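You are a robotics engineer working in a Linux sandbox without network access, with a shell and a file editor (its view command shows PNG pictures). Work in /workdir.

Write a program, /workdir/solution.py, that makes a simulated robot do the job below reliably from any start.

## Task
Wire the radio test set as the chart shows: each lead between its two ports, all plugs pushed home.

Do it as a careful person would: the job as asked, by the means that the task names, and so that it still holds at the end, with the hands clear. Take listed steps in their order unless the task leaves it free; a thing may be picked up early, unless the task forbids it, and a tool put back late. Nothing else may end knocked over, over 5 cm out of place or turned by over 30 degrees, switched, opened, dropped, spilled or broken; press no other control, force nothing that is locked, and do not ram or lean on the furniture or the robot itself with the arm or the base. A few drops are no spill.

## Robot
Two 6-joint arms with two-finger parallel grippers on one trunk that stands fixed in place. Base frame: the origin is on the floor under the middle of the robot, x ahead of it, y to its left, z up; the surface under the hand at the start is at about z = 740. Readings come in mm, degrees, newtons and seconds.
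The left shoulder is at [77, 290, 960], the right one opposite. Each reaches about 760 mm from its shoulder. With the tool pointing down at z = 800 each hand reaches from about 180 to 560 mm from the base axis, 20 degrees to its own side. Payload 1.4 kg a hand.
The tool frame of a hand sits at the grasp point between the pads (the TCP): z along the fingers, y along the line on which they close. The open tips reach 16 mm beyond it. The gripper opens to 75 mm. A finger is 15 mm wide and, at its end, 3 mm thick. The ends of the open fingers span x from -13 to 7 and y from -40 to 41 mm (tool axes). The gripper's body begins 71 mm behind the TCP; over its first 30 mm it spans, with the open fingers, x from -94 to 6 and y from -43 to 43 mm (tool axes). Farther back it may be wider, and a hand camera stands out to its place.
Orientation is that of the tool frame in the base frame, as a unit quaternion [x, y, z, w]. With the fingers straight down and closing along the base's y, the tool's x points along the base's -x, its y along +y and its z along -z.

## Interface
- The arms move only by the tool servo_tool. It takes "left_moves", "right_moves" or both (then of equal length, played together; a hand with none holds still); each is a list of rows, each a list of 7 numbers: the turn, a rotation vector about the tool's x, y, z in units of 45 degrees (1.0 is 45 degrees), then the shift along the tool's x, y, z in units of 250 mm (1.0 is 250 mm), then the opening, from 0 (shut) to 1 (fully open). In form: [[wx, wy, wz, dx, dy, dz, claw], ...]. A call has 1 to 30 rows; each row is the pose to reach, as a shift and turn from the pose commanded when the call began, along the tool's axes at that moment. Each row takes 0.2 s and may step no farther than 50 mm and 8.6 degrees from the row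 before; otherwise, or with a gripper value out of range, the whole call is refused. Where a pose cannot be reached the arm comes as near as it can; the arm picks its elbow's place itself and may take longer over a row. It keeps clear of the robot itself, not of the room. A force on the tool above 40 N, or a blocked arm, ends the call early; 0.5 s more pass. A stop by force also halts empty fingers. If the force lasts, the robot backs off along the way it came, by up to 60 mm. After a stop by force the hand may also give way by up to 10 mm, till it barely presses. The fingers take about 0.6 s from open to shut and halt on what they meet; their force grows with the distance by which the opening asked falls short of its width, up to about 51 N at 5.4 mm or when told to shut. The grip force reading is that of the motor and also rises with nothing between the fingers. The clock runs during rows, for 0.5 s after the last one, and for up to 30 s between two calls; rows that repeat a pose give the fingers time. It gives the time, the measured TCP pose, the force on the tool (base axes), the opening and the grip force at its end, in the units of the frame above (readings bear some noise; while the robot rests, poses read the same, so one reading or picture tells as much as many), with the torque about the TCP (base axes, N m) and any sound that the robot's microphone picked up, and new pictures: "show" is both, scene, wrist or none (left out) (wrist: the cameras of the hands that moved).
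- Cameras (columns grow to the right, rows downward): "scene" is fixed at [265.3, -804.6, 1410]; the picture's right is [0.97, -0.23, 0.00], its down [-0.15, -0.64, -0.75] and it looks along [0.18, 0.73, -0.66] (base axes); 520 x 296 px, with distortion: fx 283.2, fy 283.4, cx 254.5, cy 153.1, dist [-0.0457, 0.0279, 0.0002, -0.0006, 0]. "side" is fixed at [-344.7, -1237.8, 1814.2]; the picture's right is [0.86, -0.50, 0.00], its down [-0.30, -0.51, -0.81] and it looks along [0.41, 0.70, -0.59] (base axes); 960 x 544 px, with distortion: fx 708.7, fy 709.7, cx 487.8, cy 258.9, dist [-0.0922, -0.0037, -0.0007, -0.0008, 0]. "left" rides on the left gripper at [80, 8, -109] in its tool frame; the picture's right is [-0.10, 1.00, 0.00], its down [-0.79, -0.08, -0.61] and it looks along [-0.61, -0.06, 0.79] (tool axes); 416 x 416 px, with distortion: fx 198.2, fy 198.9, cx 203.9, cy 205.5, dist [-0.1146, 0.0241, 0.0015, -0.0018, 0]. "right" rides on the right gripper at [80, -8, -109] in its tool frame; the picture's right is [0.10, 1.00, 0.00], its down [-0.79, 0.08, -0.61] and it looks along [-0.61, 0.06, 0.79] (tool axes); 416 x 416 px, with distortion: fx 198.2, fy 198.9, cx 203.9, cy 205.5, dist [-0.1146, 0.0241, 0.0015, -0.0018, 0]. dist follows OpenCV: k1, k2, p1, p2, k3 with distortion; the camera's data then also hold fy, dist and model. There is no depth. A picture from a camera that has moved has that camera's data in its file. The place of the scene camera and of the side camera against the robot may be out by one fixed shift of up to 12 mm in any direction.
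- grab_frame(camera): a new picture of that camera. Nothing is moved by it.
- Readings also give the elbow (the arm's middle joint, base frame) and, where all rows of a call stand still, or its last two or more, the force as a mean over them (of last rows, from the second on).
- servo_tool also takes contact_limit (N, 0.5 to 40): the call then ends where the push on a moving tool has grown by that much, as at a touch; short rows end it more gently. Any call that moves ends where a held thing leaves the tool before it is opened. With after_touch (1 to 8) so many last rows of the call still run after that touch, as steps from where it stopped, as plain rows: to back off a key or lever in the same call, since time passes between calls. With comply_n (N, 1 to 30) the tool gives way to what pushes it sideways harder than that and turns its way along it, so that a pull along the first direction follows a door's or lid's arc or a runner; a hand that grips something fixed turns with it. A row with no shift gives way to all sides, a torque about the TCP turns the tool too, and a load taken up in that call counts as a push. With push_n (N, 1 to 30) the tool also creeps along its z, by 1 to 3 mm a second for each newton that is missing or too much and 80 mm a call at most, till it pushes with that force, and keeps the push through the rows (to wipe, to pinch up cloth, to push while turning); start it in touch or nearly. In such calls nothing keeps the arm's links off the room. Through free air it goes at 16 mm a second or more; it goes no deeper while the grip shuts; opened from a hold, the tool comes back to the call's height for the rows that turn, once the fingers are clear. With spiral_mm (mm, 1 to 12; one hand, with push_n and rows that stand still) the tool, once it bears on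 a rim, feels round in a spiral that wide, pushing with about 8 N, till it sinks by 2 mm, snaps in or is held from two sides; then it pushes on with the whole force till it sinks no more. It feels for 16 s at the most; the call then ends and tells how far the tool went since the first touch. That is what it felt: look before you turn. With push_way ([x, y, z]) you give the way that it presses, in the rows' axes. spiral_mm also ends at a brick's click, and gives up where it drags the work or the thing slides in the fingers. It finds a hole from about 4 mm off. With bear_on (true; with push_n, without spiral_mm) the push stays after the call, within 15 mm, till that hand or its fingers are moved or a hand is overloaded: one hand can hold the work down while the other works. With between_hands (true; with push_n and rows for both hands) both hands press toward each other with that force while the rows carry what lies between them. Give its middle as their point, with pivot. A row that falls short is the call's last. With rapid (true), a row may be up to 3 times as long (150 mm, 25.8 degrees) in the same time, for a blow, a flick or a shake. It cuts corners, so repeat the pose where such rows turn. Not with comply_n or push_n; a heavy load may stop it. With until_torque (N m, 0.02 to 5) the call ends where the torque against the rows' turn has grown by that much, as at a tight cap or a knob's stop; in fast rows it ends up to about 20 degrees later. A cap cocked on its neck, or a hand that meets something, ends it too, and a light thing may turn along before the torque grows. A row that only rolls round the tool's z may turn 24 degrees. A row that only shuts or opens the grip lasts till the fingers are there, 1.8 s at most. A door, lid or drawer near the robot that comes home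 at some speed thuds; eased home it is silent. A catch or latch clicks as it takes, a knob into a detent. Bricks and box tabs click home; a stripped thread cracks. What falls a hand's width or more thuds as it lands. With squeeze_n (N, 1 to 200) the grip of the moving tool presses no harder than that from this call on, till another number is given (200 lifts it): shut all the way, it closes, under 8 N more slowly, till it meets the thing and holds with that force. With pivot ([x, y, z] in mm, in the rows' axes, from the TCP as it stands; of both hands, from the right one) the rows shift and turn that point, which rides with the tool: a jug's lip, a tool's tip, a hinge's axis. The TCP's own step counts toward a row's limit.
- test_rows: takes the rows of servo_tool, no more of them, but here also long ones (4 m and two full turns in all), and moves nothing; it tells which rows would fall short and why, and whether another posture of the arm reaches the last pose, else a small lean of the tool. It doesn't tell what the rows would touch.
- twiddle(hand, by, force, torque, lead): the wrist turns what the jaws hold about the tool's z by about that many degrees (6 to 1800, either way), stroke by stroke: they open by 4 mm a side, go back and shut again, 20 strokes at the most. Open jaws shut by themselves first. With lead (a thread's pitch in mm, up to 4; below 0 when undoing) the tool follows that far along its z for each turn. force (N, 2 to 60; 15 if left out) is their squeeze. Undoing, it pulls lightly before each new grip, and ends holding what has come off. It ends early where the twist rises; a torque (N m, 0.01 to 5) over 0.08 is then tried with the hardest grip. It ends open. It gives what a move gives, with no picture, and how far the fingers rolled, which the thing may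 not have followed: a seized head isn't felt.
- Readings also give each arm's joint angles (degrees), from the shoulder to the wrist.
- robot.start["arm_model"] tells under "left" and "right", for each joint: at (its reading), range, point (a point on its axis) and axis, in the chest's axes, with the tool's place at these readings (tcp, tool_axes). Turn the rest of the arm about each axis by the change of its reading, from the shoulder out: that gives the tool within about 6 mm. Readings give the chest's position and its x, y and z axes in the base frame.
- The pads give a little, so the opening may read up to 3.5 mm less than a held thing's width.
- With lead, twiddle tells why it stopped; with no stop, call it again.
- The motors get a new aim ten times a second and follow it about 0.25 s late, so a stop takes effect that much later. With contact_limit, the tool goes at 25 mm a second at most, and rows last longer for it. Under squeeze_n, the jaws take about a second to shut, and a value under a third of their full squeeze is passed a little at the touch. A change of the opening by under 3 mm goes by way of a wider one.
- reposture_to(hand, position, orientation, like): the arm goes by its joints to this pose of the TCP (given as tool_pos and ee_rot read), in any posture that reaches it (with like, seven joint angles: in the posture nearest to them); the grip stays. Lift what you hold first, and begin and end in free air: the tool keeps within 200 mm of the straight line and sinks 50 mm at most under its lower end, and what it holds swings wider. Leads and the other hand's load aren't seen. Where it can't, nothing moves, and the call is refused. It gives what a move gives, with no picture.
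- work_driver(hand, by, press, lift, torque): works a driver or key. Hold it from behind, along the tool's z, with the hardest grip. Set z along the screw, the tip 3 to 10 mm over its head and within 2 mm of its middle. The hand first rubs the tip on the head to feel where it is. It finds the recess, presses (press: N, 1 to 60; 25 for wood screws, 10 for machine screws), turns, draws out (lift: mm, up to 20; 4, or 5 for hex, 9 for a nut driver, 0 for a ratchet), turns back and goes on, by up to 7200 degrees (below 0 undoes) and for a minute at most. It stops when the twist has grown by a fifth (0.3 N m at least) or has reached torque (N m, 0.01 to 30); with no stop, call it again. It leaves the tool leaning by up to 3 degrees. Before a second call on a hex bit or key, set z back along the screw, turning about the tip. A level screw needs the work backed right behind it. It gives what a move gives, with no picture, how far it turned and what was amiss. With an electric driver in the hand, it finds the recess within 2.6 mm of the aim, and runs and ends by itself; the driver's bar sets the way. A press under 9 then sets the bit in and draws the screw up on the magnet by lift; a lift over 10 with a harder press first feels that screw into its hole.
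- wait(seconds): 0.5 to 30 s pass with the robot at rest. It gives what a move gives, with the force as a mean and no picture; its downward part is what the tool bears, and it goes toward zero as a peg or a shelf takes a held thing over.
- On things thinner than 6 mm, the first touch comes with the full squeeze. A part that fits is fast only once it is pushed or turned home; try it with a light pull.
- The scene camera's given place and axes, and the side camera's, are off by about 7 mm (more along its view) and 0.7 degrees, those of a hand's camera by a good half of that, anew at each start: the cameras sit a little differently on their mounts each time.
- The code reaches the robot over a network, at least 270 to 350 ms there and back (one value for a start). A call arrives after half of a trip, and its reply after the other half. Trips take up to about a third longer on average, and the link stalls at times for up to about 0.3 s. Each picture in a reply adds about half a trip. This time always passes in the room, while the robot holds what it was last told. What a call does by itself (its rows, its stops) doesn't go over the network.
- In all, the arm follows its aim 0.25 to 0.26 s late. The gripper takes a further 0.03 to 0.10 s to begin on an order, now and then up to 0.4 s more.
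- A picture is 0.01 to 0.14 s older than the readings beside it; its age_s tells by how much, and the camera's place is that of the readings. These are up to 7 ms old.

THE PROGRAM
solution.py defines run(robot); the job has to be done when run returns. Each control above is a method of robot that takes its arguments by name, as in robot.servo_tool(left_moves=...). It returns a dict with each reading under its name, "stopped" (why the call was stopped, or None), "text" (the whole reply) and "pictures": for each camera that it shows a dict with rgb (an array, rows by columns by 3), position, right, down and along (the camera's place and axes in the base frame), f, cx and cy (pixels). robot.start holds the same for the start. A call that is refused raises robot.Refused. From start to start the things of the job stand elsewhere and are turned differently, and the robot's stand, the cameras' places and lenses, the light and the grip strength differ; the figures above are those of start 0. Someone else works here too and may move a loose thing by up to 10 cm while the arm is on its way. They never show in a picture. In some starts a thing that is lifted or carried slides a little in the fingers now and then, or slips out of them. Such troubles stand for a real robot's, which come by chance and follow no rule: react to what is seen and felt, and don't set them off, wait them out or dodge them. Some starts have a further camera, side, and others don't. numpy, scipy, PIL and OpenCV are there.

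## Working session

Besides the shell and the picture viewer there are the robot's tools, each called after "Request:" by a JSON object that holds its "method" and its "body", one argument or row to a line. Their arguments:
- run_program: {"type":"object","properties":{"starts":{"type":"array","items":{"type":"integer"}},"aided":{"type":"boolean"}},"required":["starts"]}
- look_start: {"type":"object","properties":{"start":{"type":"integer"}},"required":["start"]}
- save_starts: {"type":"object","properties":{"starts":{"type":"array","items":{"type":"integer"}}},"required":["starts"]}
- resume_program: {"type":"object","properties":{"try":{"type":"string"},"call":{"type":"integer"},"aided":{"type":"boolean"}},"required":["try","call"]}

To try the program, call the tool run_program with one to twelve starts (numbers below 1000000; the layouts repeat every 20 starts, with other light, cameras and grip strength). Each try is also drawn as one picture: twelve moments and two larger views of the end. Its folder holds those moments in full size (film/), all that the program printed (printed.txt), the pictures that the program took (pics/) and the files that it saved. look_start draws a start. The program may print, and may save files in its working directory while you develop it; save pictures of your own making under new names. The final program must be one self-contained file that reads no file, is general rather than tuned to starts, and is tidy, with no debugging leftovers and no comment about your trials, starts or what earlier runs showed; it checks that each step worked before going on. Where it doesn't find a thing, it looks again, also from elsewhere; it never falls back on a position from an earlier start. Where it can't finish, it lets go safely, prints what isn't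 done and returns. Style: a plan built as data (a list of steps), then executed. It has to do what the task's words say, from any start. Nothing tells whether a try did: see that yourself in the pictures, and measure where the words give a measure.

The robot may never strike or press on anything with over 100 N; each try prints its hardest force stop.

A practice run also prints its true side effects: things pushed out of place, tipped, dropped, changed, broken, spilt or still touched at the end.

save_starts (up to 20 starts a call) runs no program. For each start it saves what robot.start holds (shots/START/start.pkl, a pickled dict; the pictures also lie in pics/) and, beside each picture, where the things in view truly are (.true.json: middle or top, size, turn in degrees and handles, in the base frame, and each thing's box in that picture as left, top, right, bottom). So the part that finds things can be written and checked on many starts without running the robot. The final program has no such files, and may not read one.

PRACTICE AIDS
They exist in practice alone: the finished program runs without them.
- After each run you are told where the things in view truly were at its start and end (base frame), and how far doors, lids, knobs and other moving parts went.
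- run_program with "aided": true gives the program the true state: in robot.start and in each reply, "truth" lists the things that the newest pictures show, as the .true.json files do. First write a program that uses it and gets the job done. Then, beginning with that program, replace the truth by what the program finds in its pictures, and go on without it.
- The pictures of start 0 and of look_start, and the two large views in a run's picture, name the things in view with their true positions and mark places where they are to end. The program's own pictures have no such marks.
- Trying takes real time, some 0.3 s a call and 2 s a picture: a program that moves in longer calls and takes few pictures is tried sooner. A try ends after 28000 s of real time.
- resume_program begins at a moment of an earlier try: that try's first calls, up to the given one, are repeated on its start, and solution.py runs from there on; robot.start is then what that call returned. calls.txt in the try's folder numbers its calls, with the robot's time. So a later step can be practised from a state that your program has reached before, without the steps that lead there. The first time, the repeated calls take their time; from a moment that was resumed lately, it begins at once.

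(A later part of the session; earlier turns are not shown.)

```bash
            self.travel(arm, hover(seat @ pose((-out, 0, 0)) @ WORK), show="wrist")
            arm.look()

            def goal(depth, tilt):
                return self.seat(colour, port) @ pose((depth - home, 0, 0), 0, tilt) @ WORK

            arm.settle(shifted(goal(home - out, 0), (0, 0, 15)), FINGERTIP, (3, 1.5, 4), 12)
            arm.settle(goal(home - out, 0), FINGERTIP, (2, 1.2, 1.5))
            arm.grip(0)
            snapped = arm.opening > 9 and self.push_home(arm, goal, shape, home - out, 0)
            self.let_go(arm)
        return snapped

    # -- the plan

    def overhang(self, colour, plug):
        """How nearly a lead, once it is plugged in, will hang over a plug."""
        a, b = (self.scene.port(port)[:2, 3] for port in CHART[colour])
        angle = np.linspace(0, np.pi, 30)[:, None]
        bow = (a + b) / 2 + (a - b) / 2 * np.cos(angle) + np.abs(np.sin(angle)) ** .7 * (-140, 0)
        return np.exp(-(np.linalg.norm(bow - plug[:2, 3], axis=1).min() / 35) ** 2)

    def open_ports(self):
        return [(colour, port) for colour, ports in CHART.items() for port in ports if port not in self.scene.plugged]

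    def wiring_plan(self):
        """The steps for the open ports, in the order in which the leads are least in each other's way."""
        leads = list(dict(self.open_ports()))
        trouble = {(first, later): self.crowding[first, later] + sum(self.overhang(first, plug) for plug in self.loose[later])
                   for first, later in permutations(leads, 2)}
        steps = []
        for colour in min(permutations(leads), key=lambda order: sum(map(trouble.get, combinations(order, 2)))):
            ports = CHART[colour]
            if len(self.loose[colour]) == 2:    # begin with the end that drags the other one least astray
                outward = [sign * (self.scene.port(port)[1, 3] - self.pick_out(colour, port)[1, 3])
                           for sign, port in zip((1, -1), ports)]
                first = np.argmin(outward) if min(outward) > -40 else np.argmax(outward)
                ports = ports[first], ports[1 - first]
            steps += [("connect", colour, port) for port in ports if port not in self.scene.plugged]
        return steps + [("inspect",)]

    def execute(self, plan):
        """Carry out the steps, and give those that failed."""
        failed = []
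        for step in plan:
            note(None, "==", *step)  # dev
            if not getattr(self, step[0])(*step[1:]):
                note(None, "FAILED", *step)  # dev
                failed.append(step)
        return failed

    def release(self, side):
        """Leave whatever a hand still holds on the mat."""
        arm = self.arms[side]
        if arm.claw == 0:
            self.lay_down(arm, shifted(arm.tool, (-40, 0, MAT_Z + 20 - arm.tool[2, 3])), 0)
        return arm.opening > 9


SURVEY = [("survey", "left"), ("survey", "right")]
WITHDRAW = [("release", "left"), ("release", "right"), ("park", "left"), ("park", "right")]


def run(robot):
    job = Job(robot)
    try:
        job.execute(job.execute(SURVEY))
        if len(job.scene.found) == len(UNITS):
            job.execute([("take_stock",)])
            for _ in range(ROUNDS):
                job.execute(job.wiring_plan())
                if not job.open_ports() and not job.scene.popped:
                    break
    except robot.Refused as refusal:
        print("The robot refused a move:", refusal)
    for step in job.execute(WITHDRAW):
        print("Not done:", *step)
    for colour, (unit, label) in job.open_ports():
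        print(f"Not done: the {colour} lead is not in the {unit}'s port {label}.")
    if not job.open_ports():
        print("All six leads are plugged in.")
EOF
./build.sh && cat > /tmp/t.py <<'EOF'
exec(open('/workdir/dev/evalv.py').read())
import time
from replay import Replay
for run,ks in (('013_start0',(98,129,147,232,289,313,275)),('013_start2',(114,142,170,324,332,380))):
    job=m.Job(Replay(run))
    for d in views(run):
        if d['k'] in ks and d['kind']=='look_down':
            v,sc=make(m,d); job.scene.__dict__.update(sc.__dict__)
            for a in job.arms.values(): a.placed=True
            c,port=d['colour'],d['port']; job.loose[c]=job.sightings(v,c,.4); plug=job.pick_out(c,port)
            strung=[l for l,e in m.CHART.items() if sc.plugged&set(e)]
            t=time.time(); ar=m.Surroundings(v,c,plug,strung); ch=job.choose_grip(ar,c,port,lambda g:0)
            print(d['k'],c,m.brief(plug),'work',round(m.grips(ar)[0].cost),ch and (round(ch[0]),ch[1].side,ch[2].name,round(ch[2].cost),ch[3] is not None and m.brief(ch[3])),'%.1fs'%(time.time()-t))
            im=d['pic']['rgb'].copy(); im[ar.low>.5]=(120,120,120); im[ar.tall>.5]=(255,0,255); im[ar.hanging>.5]=(0,255,255)
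            im=np.ascontiguousarray(im)
            if ch:
                cv2.circle(im,tuple(map(int,v.project((plug@ch[2].spot)[:3,3]))),4,(255,0,0),1)
                if ch[3] is not None: cv2.arrowedLine(im,*[tuple(map(int,v.project(m.carry(ch[3],(x,0,0))))) for x in(-20,25)],(255,255,0),2,tipLength=.3)
            B=globals().setdefault('B',[]); B.append(label(im[::-1,::-1][130:],d['k']))
save(B,'a',4)
EOF
python /tmp/t.py
```

```text
98 blue (361, 195, -12) work 1011 (73, 'left', ('body 0', 4, 0, 0), 49, (379, 195, -12)) 2.0s
129 blue (364, 252, 68) work 268 (145, 'left', ('body 7', 4, 0, 0), 95, (310, 234, -1)) 1.9s
147 blue (308, 217, 73) work 27 (119, 'left', ('body 7', 4, 0, 0), 66, (344, 253, 73)) 2.6s
232 white (409, -170, 4) work 149 (92, 'right', ('body 7', 18, 0, 3.5), 78, (409, -152, 4)) 0.9s
275 white (419, -255, -18) work 107 (107, 'right', ('work',), 107, False) 0.2s
289 black (476, -221, -61) work 142 (154, 'right', ('cable 2', 48, 0, 0), 108, (404, -203, 29)) 0.9s
313 black (452, -267, -18) work 13 (13, 'right', ('work',), 13, False) 0.2s
114 red (399, -193, -93) work 93 (105, 'left', ('body 7', 48, 0, 0), 63, (453, -103, 0)) 2.0s
142 blue (496, 201, 5) work 0 (92, 'left', ('body 0', 48, 0, 0), 56, (460, 183, 5)) 2.2s
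170 blue (420, 136, 62) work 941 (365, 'left', ('body 7', 4, 0, 0), 77, (330, 82, 0)) 2.7s
324 white (466, -203, 73) work 1514 (147, 'right', ('cable 0', 33, 0, 0), 91, (466, -257, -36)) 2.0s
332 white (450, -216, 61) work 695 (116, 'right', ('boot', 33, 0, 0), 81, (450, -252, 61)) 1.5s
380 black (399, -384, -42) work 1906 (276, 'right', ('cable 2', 48, 0, 0), 183, (435, -330, 0)) 1.2s
```

View /workdir/v/a.png

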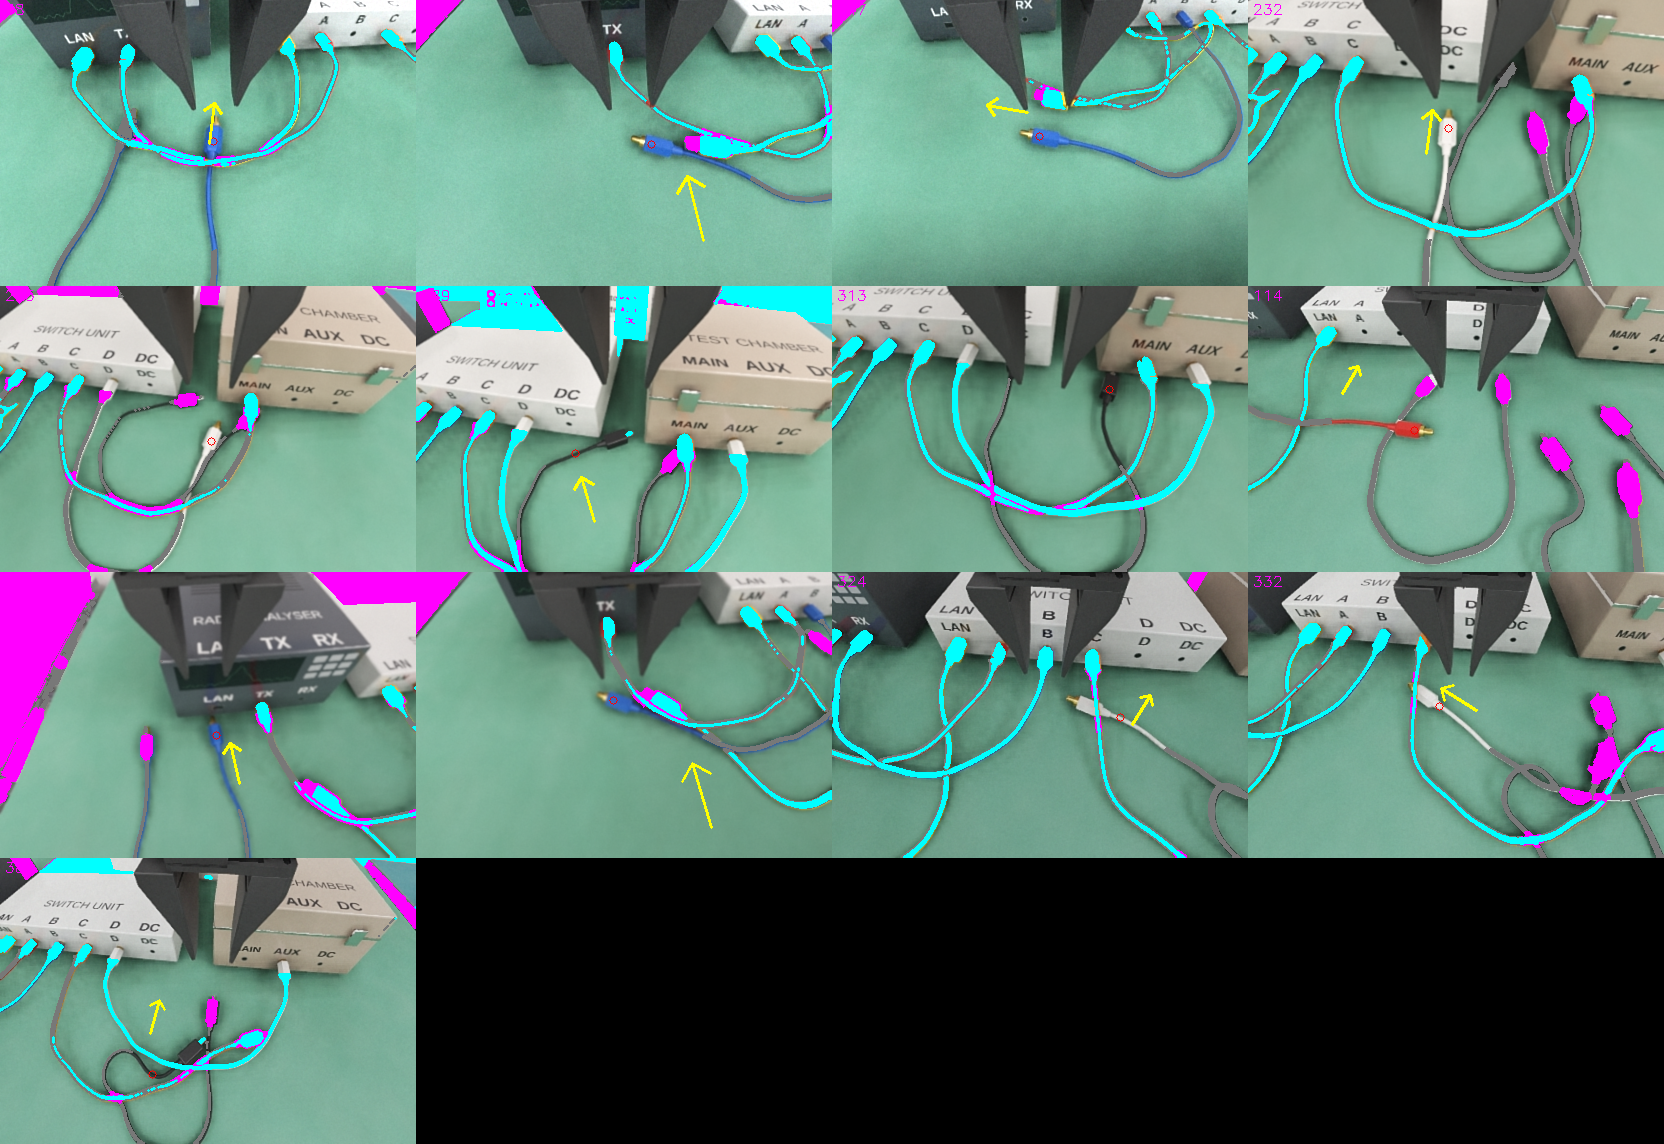

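```bash
cd /workdir && ls && cat build.sh && wc -l src/*.py && cat src/1_model.py
```

```text
build.sh
dev
main.py
mont.py
pics
runs
shots
solution.py
src
start0
v
#!/bin/bash
# build.sh [job file] : development build with notes and the recorder; build.sh final : the plain program
cd /workdir
if [ "$1" = final ]; then cat src/1_model.py src/2_vision.py src/3_arm.py src/4_job.py | grep -v '# dev$' > solution.py
else cat src/1_model.py src/2_vision.py src/3_arm.py src/4_job.py dev/notes.py $1 > main.py; cat main.py dev/wrap.py > solution.py; fi
python -c "import solution"
  206 src/1_model.py
  423 src/2_vision.py
  375 src/3_arm.py
  556 src/4_job.py
 1560 total
"""Wire the radio test set: pick up each plug and push it home in its port.

The arms' readings are some millimetres and degrees out, so the hand cameras lead the work.
The lettering and the ports on the three units tell where a hand really is, and a plug is
located, on the mat, in the fingers or in its port, by fitting its outline to a picture.
Lengths are in mm. A pose is a 4 x 4 matrix; a plug's x points to its tip and its z up.
"""
from collections import Counter
from dataclasses import dataclass
from itertools import combinations, permutations, product

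import cv2
import numpy as np
from scipy.spatial.transform import Rotation

# ------------------------------------------------------------------ the job

CHART = {
    "yellow": (("analyser", "LAN"), ("switch", "LAN")),
    "red": (("analyser", "TX"), ("switch", "A")),
    "blue": (("analyser", "RX"), ("switch", "B")),
    "orange": (("switch", "C"), ("chamber", "MAIN")),
    "white": (("switch", "D"), ("chamber", "AUX")),
    "black": (("switch", "DC"), ("chamber", "DC")),
}

# ------------------------------------------------------------------ what the things look like

MAT_Z = 740.0
PORT_HEIGHT, LABEL_HEIGHT, LETTER_HEIGHT = 31.0, 53.3, 11.4


@dataclass(frozen=True)
class Unit:
    width: float
    height: float
    ink: int            # 1: light lettering on a dark face, -1: the other way round
    pitch: float
    ports: tuple        # from left to right
    beside: float       # roughly how far to the left of the switch unit it stands
    fittings: tuple = ()    # boxes that stand out from the face

    def offset(self, port):
        """How far to the left of the face's middle a port lies."""
        return ((len(self.ports) - 1) / 2 - self.ports.index(port)) * self.pitch


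UNITS = {
    "switch": Unit(330, 68, -1, 52, ("LAN", "A", "B", "C", "D", "DC"), 0),
    "analyser": Unit(210, 128, 1, 55, ("LAN", "TX", "RX"), 320),
    "chamber": Unit(210, 130, -1, 55, ("MAIN", "AUX", "DC"), -320,
                    (((-8, 55, 72), (0, 75, 104)), ((-8, -75, 72), (0, -55, 104)))),
}


def arc(x, y, rx, ry, start, end):
    angle = np.radians(np.linspace(start, end, 9))
    return list(zip(x + rx * np.cos(angle), y + ry * np.sin(angle)))


GLYPHS = {  # advance and strokes, in letter heights
    "A": (1.05, [[(.14, 0), (.52, 1), (.9, 0)], [(.27, .33), (.77, .33)]]),
    "B": (1.05, [[(.2, 0), (.2, 1)], [(.2, .92), *arc(.6, .72, .22, .2, 90, -90), (.2, .52),
                                      *arc(.62, .3, .26, .22, 90, -90), (.2, .08)]]),
    "C": (1.05, [arc(.55, .5, .39, .43, 35, 325)]),
    "D": (1.05, [[(.2, 0), (.2, 1)], [(.2, .92), *arc(.5, .5, .38, .42, 90, -90), (.2, .08)]]),
    "I": (0.40, [[(.2, 0), (.2, 1)]]),
    "L": (0.89, [[(.2, 1), (.2, .08), (.85, .08)]]),
    "M": (1.21, [[(.19, 0), (.2, 1), (.605, .05), (1.01, 1), (1.02, 0)]]),
    "N": (1.05, [[(.19, 0), (.2, 1), (.85, 0), (.86, 1)]]),
    "R": (1.05, [[(.2, 0), (.2, 1)], [(.2, .92), *arc(.6, .69, .26, .23, 90, -90), (.2, .46)],
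                 [(.58, .46), (.89, 0)]]),
    "T": (0.89, [[(.02, .92), (.87, .92)], [(.445, .92), (.445, 0)]]),
    "U": (1.05, [[(.19, 1), *arc(.52, .38, .33, .31, 180, 360), (.85, 1)]]),
    "X": (0.97, [[(.13, 0), (.82, 1)], [(.15, 1), (.84, 0)]]),
}


def ring(x, radius, corners=12):
    angle = np.arange(corners) * 2 * np.pi / corners
    return np.c_[np.full(corners, x), radius * np.cos(angle), radius * np.sin(angle)]


def oblong(x, width, height, bevel=1.0):
    return np.array([[x, a * (width / 2 - c), b * (height / 2 - bevel + c)]
                     for a in (-1, 1) for b in (-1, 1) for c in (0, bevel)])


@dataclass(frozen=True)
class Shape:
    """A plug as convex solids about the middle of its body."""
    body: np.ndarray
    boot: np.ndarray
    nose: np.ndarray
    shoulder: float     # x of the part that comes up against the port
    tilt: float         # how far the nose is raised while the tip feels for the port

    @property
    def tip(self):
        return self.nose[:, 0].max()


HEX = Shape(np.vstack([ring(12.5, 8, 6), ring(-9.9, 8, 6), ring(-12.5, 5.6, 6)]),
            np.vstack([ring(-12.5, 4.6), ring(-21.8, 2.8)]), np.vstack([ring(12.5, 4.5), ring(25.2, 3)]), 16.7, 9)
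LAN = Shape(np.vstack([oblong(14, 16, 14, 1.5), oblong(-13, 16, 14, 1.5), oblong(-14, 14, 12)]),
            np.vstack([ring(-14, 4.4), ring(-22.3, 3.1)]), np.vstack([oblong(14, 12, 8), oblong(27, 12, 8)]), 14.5, 4)
POWER = Shape(np.vstack([oblong(13, 15, 14, 1.5), oblong(-12, 15, 14, 1.5), oblong(-13, 13, 12)]),
              np.vstack([ring(-13, 4.4), ring(-21.5, 3.0)]), np.vstack([ring(13, 3), ring(25, 3)]), 14.4, 9)
SHAPES = dict(red=HEX, blue=HEX, orange=HEX, white=HEX, yellow=LAN, black=POWER)
PLUG_Z = MAT_Z + 7

COLOURS = {  # colour when the mat has its own, and the range of brightness it comes in
    "red": ((186, 52, 48), .55, 1.3),
    "blue": ((50, 94, 172), .55, 1.3),
    "orange": ((206, 128, 44), .6, 1.25),
    "yellow": ((216, 194, 43), .5, 1.25),
    "white": ((212, 213, 211), .7, 1.3),
    "black": ((50, 52, 52), .2, 1.6),
    "mat": ((109, 163, 139), .65, 1.3),
    "beige": ((196, 181, 161), .6, 1.2),
}

# One finger, with y counted outwards from its pad, and the gripper's body (tool axes).
FINGER = np.array([(6, 0, 16), (6, 3, 16), (-6, 0, 16), (-6, 2, 16), (-48, 0, -30), (-88, 0, -50),
                   (-88, 8, -58), (6, 0, -62), (6, 24, -58), (-15, 24, -62)], float)
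FINGERTIP_EDGE = np.array([(-28.5, 0, -14), (-6, 0, 16), (6, 0, 16), (6, 2.7, 16), (6, 5.2, 2)])
PALM = np.array([(x, y, z) for x in (-50, 8) for y in (-46, 46) for z in (-64, -160)], float)


def edges(corners):
    """Points along all the lines between some corners."""
    corners = np.array(corners, float)
    pairs = [(a, b) for k, a in enumerate(corners) for b in corners[:k]]
    return np.vstack([np.linspace(a, b, 7) for a, b in pairs])


def box(xs, ys, zs):
    return [(x, y, z) for x in xs for y in ys for z in zs]


JAW = 26.0      # the opening with which plugs are taken
HAND = np.vstack([*[edges((FINGER + [0, JAW / 2, 0]) * [1, side, 1]) for side in (1, -1)],
                  edges(box((-94, 6), (-43, 43), (-71, -101))),
                  edges(box((-80, -10), (-35, 35), (-101, -240))),
                  edges(box((6, 80), (-30, 30), (-100, -125)) + box((99,), (-30, 30), (-121,)))])

# ------------------------------------------------------------------ poses


def pose(position=(0, 0, 0), yaw=0.0, pitch=0.0, roll=0.0):
    """Angles in degrees: yaw to the left, pitch with the nose up."""
    result = np.eye(4)
    if yaw or pitch or roll:
        result[:3, :3] = Rotation.from_euler("ZYX", [yaw, -pitch, roll], degrees=True).as_matrix()
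    result[:3, 3] = position
    return result


def hand_pose(position=(0, 0, 0), yaw=0.0, lean=0.0):
    """The tool with its fingers leaning forward from straight down."""
    return pose(position, yaw, lean) @ np.diag([-1.0, 1, -1, 1])


def nudge(twist):
    """The pose made of a shift and a rotation vector."""
    result = np.eye(4)
    result[:3, :3] = cv2.Rodrigues(np.array(twist[3:], float))[0]
    result[:3, 3] = twist[:3]
    return result


def twist_of(frame):
    return np.r_[frame[:3, 3], Rotation.from_matrix(frame[:3, :3]).as_rotvec()]


def inverse(frame):
    result = np.eye(4)
    result[:3, :3] = frame[:3, :3].T
    result[:3, 3] = -frame[:3, 3] @ frame[:3, :3]
    return result


def carry(frame, points):
    return np.asarray(points, float) @ frame[:3, :3].T + frame[:3, 3]


def shifted(frame, shift):
    return pose(shift) @ frame


def heading(frame):
    return np.degrees(np.arctan2(frame[1, 0], frame[0, 0]))


def gap(a, b):
    return np.linalg.norm(a[:3, 3] - b[:3, 3])


def slopes(function, at, step):
    """The value of a vector function and its derivatives."""
    value = function(at)
    return value, np.stack([(function(at + d) - value) / d.sum() for d in np.eye(len(at)) * step], -1)


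TWIST_STEP = np.r_[[1e-2] * 3, [1e-4] * 3]
```

```bash
cd /workdir && cat src/2_vision.py
```

```text
# ------------------------------------------------------------------ pictures


def camera_pose(picture):
    result = pose(picture["position"])
    axes = np.array([picture["right"], picture["down"], picture["along"]], float).T
    result[:3, :3] = Rotation.from_matrix(axes).as_matrix()
    return result


def sample(image, pixels):
    return cv2.remap(image, pixels.astype(np.float32), None, cv2.INTER_LINEAR, borderMode=cv2.BORDER_REPLICATE)


def widen(mask, radius):
    size = 2 * round(radius) + 1
    return cv2.dilate(mask.astype(np.float32), cv2.getStructuringElement(cv2.MORPH_ELLIPSE, (size, size)))


class View:
    """A picture of a hand camera, with its colours set right by the mat."""

    def __init__(self, picture):
        self.pose = camera_pose(picture)
        self.focal = np.array([picture["f"], picture["fy"]])
        self.centre = np.array([picture["cx"], picture["cy"]])
        self.dist = np.array(picture["dist"], float)
        rgb = picture["rgb"].astype(np.float32)
        self.gray = cv2.cvtColor(rgb, cv2.COLOR_RGB2GRAY)
        red, green, blue = rgb.transpose(2, 0, 1)
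        mat = rgb[(green > 1.15 * red) & (green > blue) & (green < 1.6 * blue) & (green > 70)]
        gain = COLOURS["mat"][0] / np.median(mat, axis=0) if len(mat) > 3000 else np.ones(3)
        self.rgb = rgb * gain.astype(np.float32)
        self.hand = self.units = self.misfit = None

    def project(self, points, camera=None):
        local = carry(inverse(self.pose if camera is None else camera), points)
        flat = local[..., :2] / np.maximum(local[..., 2:], 1e-3)
        flat *= np.minimum(1, 2.2 / (np.linalg.norm(flat, axis=-1, keepdims=True) + 1e-9))
        x, y = flat[..., 0], flat[..., 1]
        k1, k2, p1, p2, k3 = self.dist
        r = x * x + y * y
        bend = 1 + r * (k1 + r * (k2 + r * k3))
        return self.centre + self.focal * np.stack([x * bend + 2 * p1 * x * y + p2 * (r + 2 * x * x),
                                                    y * bend + p1 * (r + 2 * y * y) + 2 * p2 * x * y], -1)

    def on_level(self, pixels, z):
        """The points at height z that these pixels show (far away where they show none)."""
        flat = cv2.undistortPoints(((pixels - self.centre) / self.focal).reshape(-1, 1, 2), np.eye(3), self.dist)
        rays = np.c_[flat[:, 0], np.ones(len(flat))] @ self.pose[:3, :3].T
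        return self.pose[:3, 3] + rays * ((z - self.pose[2, 3]) / np.minimum(rays[:, 2], -1e-4))[:, None]

    def inside(self, pixels, margin):
        return ((pixels > margin) & (pixels < np.array(self.gray.shape[::-1]) - 1 - margin)).all(-1)

    def shows(self, points, margin=4):
        """Which points lie in the picture and not behind the hand."""
        pixels = self.project(points)
        return self.inside(pixels, margin) & (sample(self.hand, pixels[None])[0] < .1)

    def dots(self, points):
        return (self.project(np.array(points)) * 16).round().astype(np.int32)

    def silhouette(self, solids):
        """The pixels that some convex solids cover."""
        mask = np.zeros(self.gray.shape, np.float32)
        for solid in solids:
            solid = solid[carry(inverse(self.pose), solid)[:, 2] > 5]
            if len(solid):
                cv2.fillConvexPoly(mask, cv2.convexHull(self.dots(solid)), 1.0, shift=4)
        return mask

    def mark_hand(self, tool, opening):
        solids = PALM, *[(FINGER + [0, opening / 2, 0]) * [1, side, 1] for side in (1, -1)]
        self.hand = widen(self.silhouette([carry(self.pose @ tool, solid) for solid in solids]), 1.5)

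    def in_the_open(self, colour):
        """The likeness to a colour, where neither the hand nor a unit could be taken for it."""
        hidden = np.maximum(self.hand, self.units) if colour in ("black", "white") else self.hand
        return self.likeness(colour) * (1 - hidden)

    def compare(self, colour, dim, bright):
        """How light each pixel would be for this colour, and by how much it differs from it."""
        rgb = np.array(COLOURS[colour][0], np.float32)
        shade = np.clip(self.rgb @ rgb / (rgb @ rgb), dim, bright)
        return shade, np.linalg.norm(self.rgb - shade[..., None] * rgb, axis=-1)

    def sort_colours(self, light=None):
        """Compare the pixels with all colours, allowing for the shadows that the mat shows."""
        if light is None:
            shade, misfit = self.compare("mat", .2, 1)
            plain = (misfit < 2 + 14 * shade).astype(np.float32)
            light = (cv2.GaussianBlur(shade * plain, (0, 0), 5) + .02) / (cv2.GaussianBlur(plain, (0, 0), 5) + .02)
        self.misfit = {name: self.compare(name, dim * light, bright)[1] + 3 for name, (_, dim, bright) in COLOURS.items()}

    def likeness(self, colour):
        """For each pixel, from 0 to 1, how surely it has this colour."""
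        if self.misfit is None:
            self.sort_colours()
        own = self.misfit[colour]
        other = np.min([misfit for name, misfit in self.misfit.items() if name != colour], axis=0)
        return other ** 2 / (other ** 2 + own ** 2) * np.clip(2 - own / 40, 0, 1)


def peak_offset(before, at, after):
    """Where the top of the parabola through three samples lies."""
    return np.clip(.5 * (before - after) / np.minimum(before - 2 * at + after, -1e-6), -1, 1)


def find_edges(image, likeness, pixels, normals, reach):
    """Along each outward normal: how far it is to the edge of the thing, and how clear that is."""
    along = np.arange(-reach - 2, reach + 2.01, .5)
    lines = pixels[:, None] + normals[:, None] * along[:, None]
    colours, like = sample(image, lines), sample(likeness, lines)
    step = np.linalg.norm(colours[:, 5:-1] - colours[:, 1:-5], axis=2)
    drop = np.clip(like[:, :-6] - like[:, 6:], 0, 1)
    along = along[3:-3]
    row = np.arange(len(pixels))
    best = (step * drop * np.exp(-.5 * (along / (reach + .5)) ** 2))[:, 1:-1].argmax(1) + 1
    offset = along[best] + .5 * peak_offset(step[row, best - 1], step[row, best], step[row, best + 1])
    return offset, np.minimum(step[row, best] / 50, 1) * drop[row, best]


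def fit_edges(pixels_at, spread, normals, offsets, clearness, start):
    """The twist, a priori zero within spread, that lays the model's points on the edges found."""
    pixels, slope = slopes(pixels_at, start, TWIST_STEP)
    slope = np.einsum("ni,nij->nj", normals, slope)
    change = np.zeros(6)
    for tolerance in (2.0, 1.0, .5, .5):
        weight = clearness / (1 + ((offsets - slope @ change) / tolerance) ** 2) ** 2 / .6 ** 2
        knowledge = (slope.T * weight) @ slope + np.diag(spread ** -2.0)
        change = np.linalg.solve(knowledge, (slope.T * weight) @ offsets - start / spread ** 2)
    return start + change


def grid(reach):
    return np.stack(np.meshgrid(*[np.arange(-reach, reach + 1.0)] * 2), -1).reshape(-1, 2)


def best_shift(likeness, pixels, normals, reach):
    """The shift of an outline that best parts a colour from the rest, and how well it does."""
    shifts = grid(reach)
    inner, outer = (sample(likeness, pixels + depth * normals + shifts[:, None]) for depth in (-1.3, 1.5))
    scores = (inner - outer).mean(1)
    return shifts[scores.argmax()], scores.max()


# ------------------------------------------------------------------ the fingers in the picture


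def find_tool(views, nominal, opening):
    """The tool's pose in the camera's frame, from pictures with the fingers at one opening."""
    view = views[0]
    image = np.mean([each.rgb for each in views], axis=0)
    darkness = np.clip(1.5 - image.mean(2) / 100, 0, 1)
    stops = np.concatenate([k + (np.arange(n) + .5) / n for k, n in enumerate((14, 7, 3, 14))])

    def contour(stops):
        points = np.stack([np.interp(stops, range(5), axis) for axis in FINGERTIP_EDGE.T], -1)
        return np.vstack([(points + [0, opening / 2, 0]) * [1, side, 1] for side in (1, -1)])

    def pixels_at(twist, points=contour(stops)):
        return view.project(carry(nudge(twist) @ nominal, points), np.eye(4))

    def outline_at(twist):
        pixels = pixels_at(twist)
        normals = (pixels_at(twist, contour(stops + .01)) - pixels)[:, ::-1] * [1, -1]
        for finger in np.split(np.arange(len(pixels)), 2):
            normals[finger] *= np.sign(((pixels[finger] - pixels[finger].mean(0)) * normals[finger]).sum())
        return pixels, normals / np.linalg.norm(normals, axis=1, keepdims=True)

    trials = [(best_shift(darkness, *outline_at([0, 0, depth, 0, 0, 0]), 16), depth) for depth in range(-20, 21, 2)]
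    (shift, _), depth = max(trials, key=lambda trial: trial[0][1])
    twist = np.r_[shift * (nominal[2, 3] + 12 + depth) / view.focal, depth, 0, 0, 0]
    for _ in range(4):
        pixels, normals = outline_at(twist)
        twist = fit_edges(pixels_at, np.r_[5, 5, 10, .003, .003, .007], normals,
                          *find_edges(image, darkness, pixels, normals, 2), twist)
    return nudge(twist) @ nominal


# ------------------------------------------------------------------ the units' faces

FACE_TOP = 72   # the strip of a face that is drawn reaches this high


def letter_height(port):
    return LETTER_HEIGHT * (.92 if port == "MAIN" else 1)


def label_width(port):
    return letter_height(port) * sum(GLYPHS[letter][0] for letter in port)


def draw_face(unit):
    """Lettering and ports as lighter or darker than the face, at 2 pixels a millimetre."""
    letters, holes = np.zeros((2, FACE_TOP * 4, unit.width * 4), np.uint8)

    def dots(points):
        return np.round(((np.array(points) * [1, -1] + [unit.width / 2, FACE_TOP]) * 4 - .5) * 16).astype(np.int32)

    for port in unit.ports:
        middle, size = -unit.offset(port), letter_height(port)
        left = middle - label_width(port) / 2
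        label = np.zeros_like(letters)
        for letter in port:
            advance, strokes = GLYPHS[letter]
            strokes = [dots(np.array(stroke) * size + [left, LABEL_HEIGHT - size / 2]) for stroke in strokes]
            cv2.polylines(label, strokes, False, 255, round(.72 * size) - 1, cv2.LINE_AA, 4)
            left += size * advance
        rows = slice(*(round((FACE_TOP - LABEL_HEIGHT + side * size / 2) * 4) for side in (-1, 1)))
        letters[rows] |= label[rows]
        hole = [(-6.5, -4.7), (6.5, -4.7), (6.5, 4.7), (-6.5, 4.7)] if port == "LAN" else ring(0, 3.6, 16)[:, 1:]
        cv2.fillPoly(holes, [dots(np.array(hole) + [middle, PORT_HEIGHT])], 255, cv2.LINE_AA, 4)
    letters, holes = letters / np.float32(255), holes / np.float32(255)
    if unit.ink > 0:
        rims = cv2.dilate(holes, cv2.getStructuringElement(cv2.MORPH_ELLIPSE, (5, 5)))
        holes = .45 * cv2.erode(holes, np.ones((3, 3))) - .3 * rims
    return cv2.resize(unit.ink * letters - holes, None, fx=.5, fy=.5, interpolation=cv2.INTER_AREA)


FACES = {name: draw_face(unit) for name, unit in UNITS.items()}


def face_pose(place):
    """The frame at the foot of a face's middle, x into the unit, from its x, y and yaw."""
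    return pose((place[0], place[1], MAT_Z), place[2])


def on_face(left, up):
    return np.stack([0 * left, left, up], -1)


def search_face(view, name, xs, y, span, tilts):
    """Look widely for a unit: the match, its place, and two marks as (name, point, pixel)."""
    unit = UNITS[name]
    ink = np.log(cv2.GaussianBlur(view.gray, (0, 0), .6) + 25) * unit.ink
    ink = np.minimum(cv2.morphologyEx(ink, cv2.MORPH_TOPHAT, np.ones((11, 11), np.uint8)), .6)
    ink = cv2.GaussianBlur(ink * (1 - view.hand), (0, 0), 1)
    drawn = cv2.GaussianBlur(np.maximum(FACES[name] * unit.ink, 0), (0, 0), 4)
    drawn = cv2.resize(drawn, None, fx=.25, fy=.25, interpolation=cv2.INTER_AREA)[4:26, 6:-6]
    rows, columns = drawn.shape
    left, up = np.meshgrid(np.arange(columns + span - 1, -columns - span, -2.0), np.arange(61, -62, -2.0))
    best = (0, None, [])
    for x in xs:
        for yaw in range(-15, 16, 6):
            for tilt in tilts:
                points = carry(pose((x, y, MAT_Z + 42), yaw, 0, tilt), on_face(left, up))
                pixels = view.project(points)
                matches = cv2.matchTemplate(sample(ink, pixels), drawn, cv2.TM_CCOEFF_NORMED)
                _, match, _, (j, i) = cv2.minMaxLoc(matches)
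                if match > best[0]:
                    marks = [(name, np.array([0, columns - 1 - 2 * k, LABEL_HEIGHT - .3]), pixels[i + 5, j + k])
                             for k in (columns // 4, 3 * columns // 4)]
                    best = (match, [*points[i:i + rows, j:j + columns].mean((0, 1))[:2], yaw], marks)
    return best


def find_marks(view, name, face, reach):
    """The labels and open ports of a unit near where they are expected, as (name, point, pixel)."""
    unit = UNITS[name]
    marks = []
    for port in unit.ports:
        for up, wide, high in ((LABEL_HEIGHT, label_width(port) / 2 + 3, 9),
                               (PORT_HEIGHT, 10 if port == "LAN" else 7.5, 7.5)):
            point = np.array([0, unit.offset(port), up])
            corners = point + np.array([[0, a * (wide - 3), b * (high - 3)] for a in (-1, 0, 1) for b in (-1, 1)])
            pixels = view.project(carry(face, point + np.array([[0, 0, 0], [0, 1, 0], [0, 0, 1]])))
            scale = np.linalg.norm(pixels[1:] - pixels[0], axis=1)
            if scale.min() < .3 or not view.shows(carry(face, corners)).all():
                continue
            j0, j1 = (round((unit.width / 2 - point[1] + side * wide) * 2) for side in (-1, 1))
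            i0, i1 = (round((FACE_TOP - up + side * high) * 2) for side in (-1, 1))
            drawn = cv2.GaussianBlur(FACES[name], (0, 0), 1.6 / scale[0], sigmaY=1.6 / scale[1])[i0:i1, j0:j1]
            r = 2 * reach
            left, height = np.meshgrid(unit.width / 2 - (np.arange(j0 - r, j1 + r) + .5) / 2,
                                       FACE_TOP - (np.arange(i0 - r, i1 + r) + .5) / 2)
            seen = sample(view.gray, view.project(carry(face, on_face(left, height))))
            matches = cv2.matchTemplate(seen, drawn, cv2.TM_CCOEFF_NORMED)
            _, match, _, (j, i) = cv2.minMaxLoc(matches)
            if match > .78 and 0 < min(i, j) and max(i, j) < 2 * r:
                off = [0, j + peak_offset(*matches[i, j - 1:j + 2]) - r, i + peak_offset(*matches[i - 1:i + 2, j]) - r]
                marks.append((name, point, view.project(carry(face, point - np.array(off) / 2))))
    return marks


# ------------------------------------------------------------------ plugs


def outline(view, shape, plug):
    """Points on a plug that lie on its outline, with their pixels and outward normals."""
    stub = np.vstack([ring(shape.boot[:, 0].min(), 2.3), ring(shape.boot[:, 0].min() - 5, 3.5)])
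    hulls = []
    for solid in (shape.body, shape.boot, stub):
        pixels = view.project(carry(plug, solid))
        order = cv2.convexHull(pixels.astype(np.float32), returnPoints=False).ravel()
        order = np.r_[order, order[0]]
        sides = np.diff(pixels[order], axis=0)
        lengths = np.linalg.norm(sides, axis=1) + 1e-9
        hulls.append((solid[order], pixels[order], lengths, sides[:, ::-1] * [1, -1] / lengths[:, None]))
    parts = []
    for k, (corners, pixels, lengths, normals) in enumerate(hulls[:2]):
        ends = np.r_[0, np.cumsum(lengths)]
        stops = np.arange(.5, ends[-1], 1.0)
        both = np.stack([np.interp(stops, ends, axis) for axis in np.c_[corners, pixels].T], -1)
        both = np.c_[both, normals[np.searchsorted(ends, stops) - 1]]
        for _, other, _, outward in hulls[:k] + hulls[k + 1:]:
            beyond = (((both[:, 3:5] + both[:, 5:])[:, None] - other[:-1]) * outward).sum(-1).max(1)
            both = both[beyond > .3]
        parts.append(both)
    return np.split(np.vstack(parts), [3, 5], axis=1)


def fit_plug(view, colour, guess, spread, reach=3, held=False):
    """A plug's pose near a guess (spread: mm and degrees in its own axes) and how well it fits."""
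    shape, likeness = SHAPES[colour], view.likeness(colour)
    spread = np.r_[spread[:3], np.radians(spread[3:])]

    def visible(twist):
        points, pixels, normals = outline(view, shape, guess @ nudge(twist))
        keep = view.inside(pixels, 3)
        if not held or colour == "black":
            keep &= sample(view.hand, (pixels + 2 * normals)[None])[0] < .1
        return points[keep], pixels[keep], normals[keep], keep.mean()

    twist = np.zeros(6)
    for turn in range(5):
        points, pixels, normals, share = visible(twist)
        if share < (.2 if held else .5):
            return guess, 0.0
        if turn == 0:
            shift, _ = best_shift(likeness, pixels, normals, reach)
            edges = normals @ shift, np.ones(len(points))
        else:
            edges = find_edges(view.rgb, likeness, pixels, normals, 2)
        twist = fit_edges(lambda t: view.project(carry(guess @ nudge(t), points)), spread, normals, *edges, twist)
    return guess @ nudge(twist), best_shift(likeness, pixels, normals, 0)[1]


ON_MAT = (15, 15, 1.0, 8, 4, 15)    # how freely a plug lying on the mat is fitted


def trace_cable(view, likeness, shape, plug):
    """Frames along a plug's cable, 10 mm apart, as far as it is seen."""
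    frames = [plug @ pose((shape.boot[:, 0].min(), 0, -1))]
    turns = np.arange(-40, 41, 5)
    for _ in range(6):
        ways = [frames[-1] @ pose(yaw=turn) for turn in turns]
        pixels = view.project(np.array([carry(way, [(-x, 0, -1) for x in (4, 7, 10, 13)]) for way in ways]))
        scores = sample(likeness, pixels).mean(1) - np.abs(turns) / 400
        if scores.max() < .3:
            break
        frames.append(ways[scores.argmax()] @ pose((-10, 0, -1 if len(frames) < 4 else 0)))
    return frames


def find_plugs(view, colour, on_mat):
    """The plugs of a colour that lie on the mat, as (pose, fit)."""
    shape, likeness, mat = SHAPES[colour], view.in_the_open(colour), view.likeness("mat")
    thickness = cv2.distanceTransform((likeness > .4).astype(np.uint8), cv2.DIST_L2, 5)
    thickness = cv2.GaussianBlur(thickness, (0, 0), 1)
    pixels = np.argwhere((thickness == cv2.dilate(thickness, np.ones((7, 7)))) & (thickness > 1.8))[:, ::-1]
    if not len(pixels):
        return []
    places = view.on_level(pixels.astype(float), PLUG_Z)
    ranges = np.linalg.norm(places - view.pose[:3, 3], axis=1)
    radii = thickness[pixels[:, 1], pixels[:, 0]] * carry(inverse(view.pose), places)[:, 2] / view.focal[0]
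    found = []
    for place in places[(ranges < 430) & (radii > 3.2) & (radii < 13) & on_mat(places)]:
        ground = sample(mat, view.project(place + ring(0, 28, 24)[:, ::-1])[None]).mean()
        if ground < .2 or any(np.linalg.norm(plug[:3, 3] - place) < 12 for plug, _ in found):
            continue
        trials = []
        for yaw in range(-180, 180, 15):
            _, edge, normals = outline(view, shape, pose(place, yaw))
            shift, fit = best_shift(likeness, edge, normals, 5)
            trials.append((fit, yaw, view.project(place) + shift))
        best = max(trials, key=lambda trial: trial[0])
        if best[0] < .3:
            continue
        reverse = max((trial for trial in trials if np.cos(np.radians(trial[1] - best[1])) < -.8), key=lambda t: t[0])
        ways = [fit_plug(view, colour, pose(view.on_level(middle, PLUG_Z)[0], yaw), ON_MAT, 1)
                for _, yaw, middle in (best, reverse)]
        plug, fit = max(ways, key=lambda way: way[1] + .04 * len(trace_cable(view, likeness, shape, way[0])))
        if fit > .33 and all(gap(plug, other) > 12 for other, _ in found):
            found.append((plug, fit))
    return found


class Surroundings:
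    """What lies about a loose plug, as seen from above, with the leads that hang from ports."""

    def __init__(self, view, colour, plug, strung=()):
        self.view, self.plug = view, plug
        shape, own = SHAPES[colour], view.in_the_open(colour)
        scale = view.focal[0] / carry(inverse(view.pose), plug[:3, 3])[2]
        self.cable = trace_cable(view, own, shape, plug)
        body = view.silhouette([carry(plug, solid) for solid in (shape.body, shape.boot)])
        lead = np.maximum(body, view.silhouette([carry(plug, shape.nose)]))
        spine = view.dots([plug[:3, 3], *[frame[:3, 3] for frame in self.cable]])
        cv2.polylines(lead, [spine], False, 1.0, max(1, round(4.5 * scale)), shift=4)
        leads = {other: widen(cv2.erode(view.in_the_open(other), np.ones((2, 2))) > .65, 1)
                 for other in CHART if other != colour}
        self.leads = {other: mask * (1 - widen(body, 1) * (other == "black")) for other, mask in leads.items()}
        things = (view.likeness("mat") < .35) * (1 - np.max([widen(lead, 1), view.hand, view.units], axis=0))
        things = cv2.morphologyEx(things, cv2.MORPH_OPEN, np.ones((2, 2)))
        self.low = np.max([things, *self.leads.values()], axis=0)
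        self.foreign = self.low * (1 - widen(own > .5, 1))
        thick = cv2.distanceTransform(things.astype(np.uint8), cv2.DIST_L2, 5) > 5.5 * scale
        across = np.max(list(self.leads.values()), axis=0) * cv2.erode(body, np.ones((5, 5)))
        self.tall = self.low * np.maximum(widen(thick, 8 * scale), widen(across, 20 * scale))
        self.hanging = np.max([0 * things, *[self.leads[other] for other in strung if other != colour]], axis=0)

    def area(self, things, frame, back, front, width, *heights):
        """How many square millimetres of a rectangle are taken by things, on average over some heights."""
        xs, ys = np.meshgrid(np.arange(back, front + .1, 1.5), np.linspace(-width / 2, width / 2, int(width / 1.5)))
        flat = carry(frame, np.stack([xs, ys, 0 * xs], -1).reshape(-1, 3))
        points = np.vstack([flat * [1, 1, 0] + [0, 0, MAT_Z + height] for height in heights])
        return 2.25 * sample(things, self.view.project(points)[None]).sum() / len(heights)

    def unseen(self, frame):
        """The share of a plug's place that the picture doesn't show."""
        return 1 - self.view.shows(carry(frame, box((-30, 0, 25), (-18, 0, 18), (0,)))).mean()
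```

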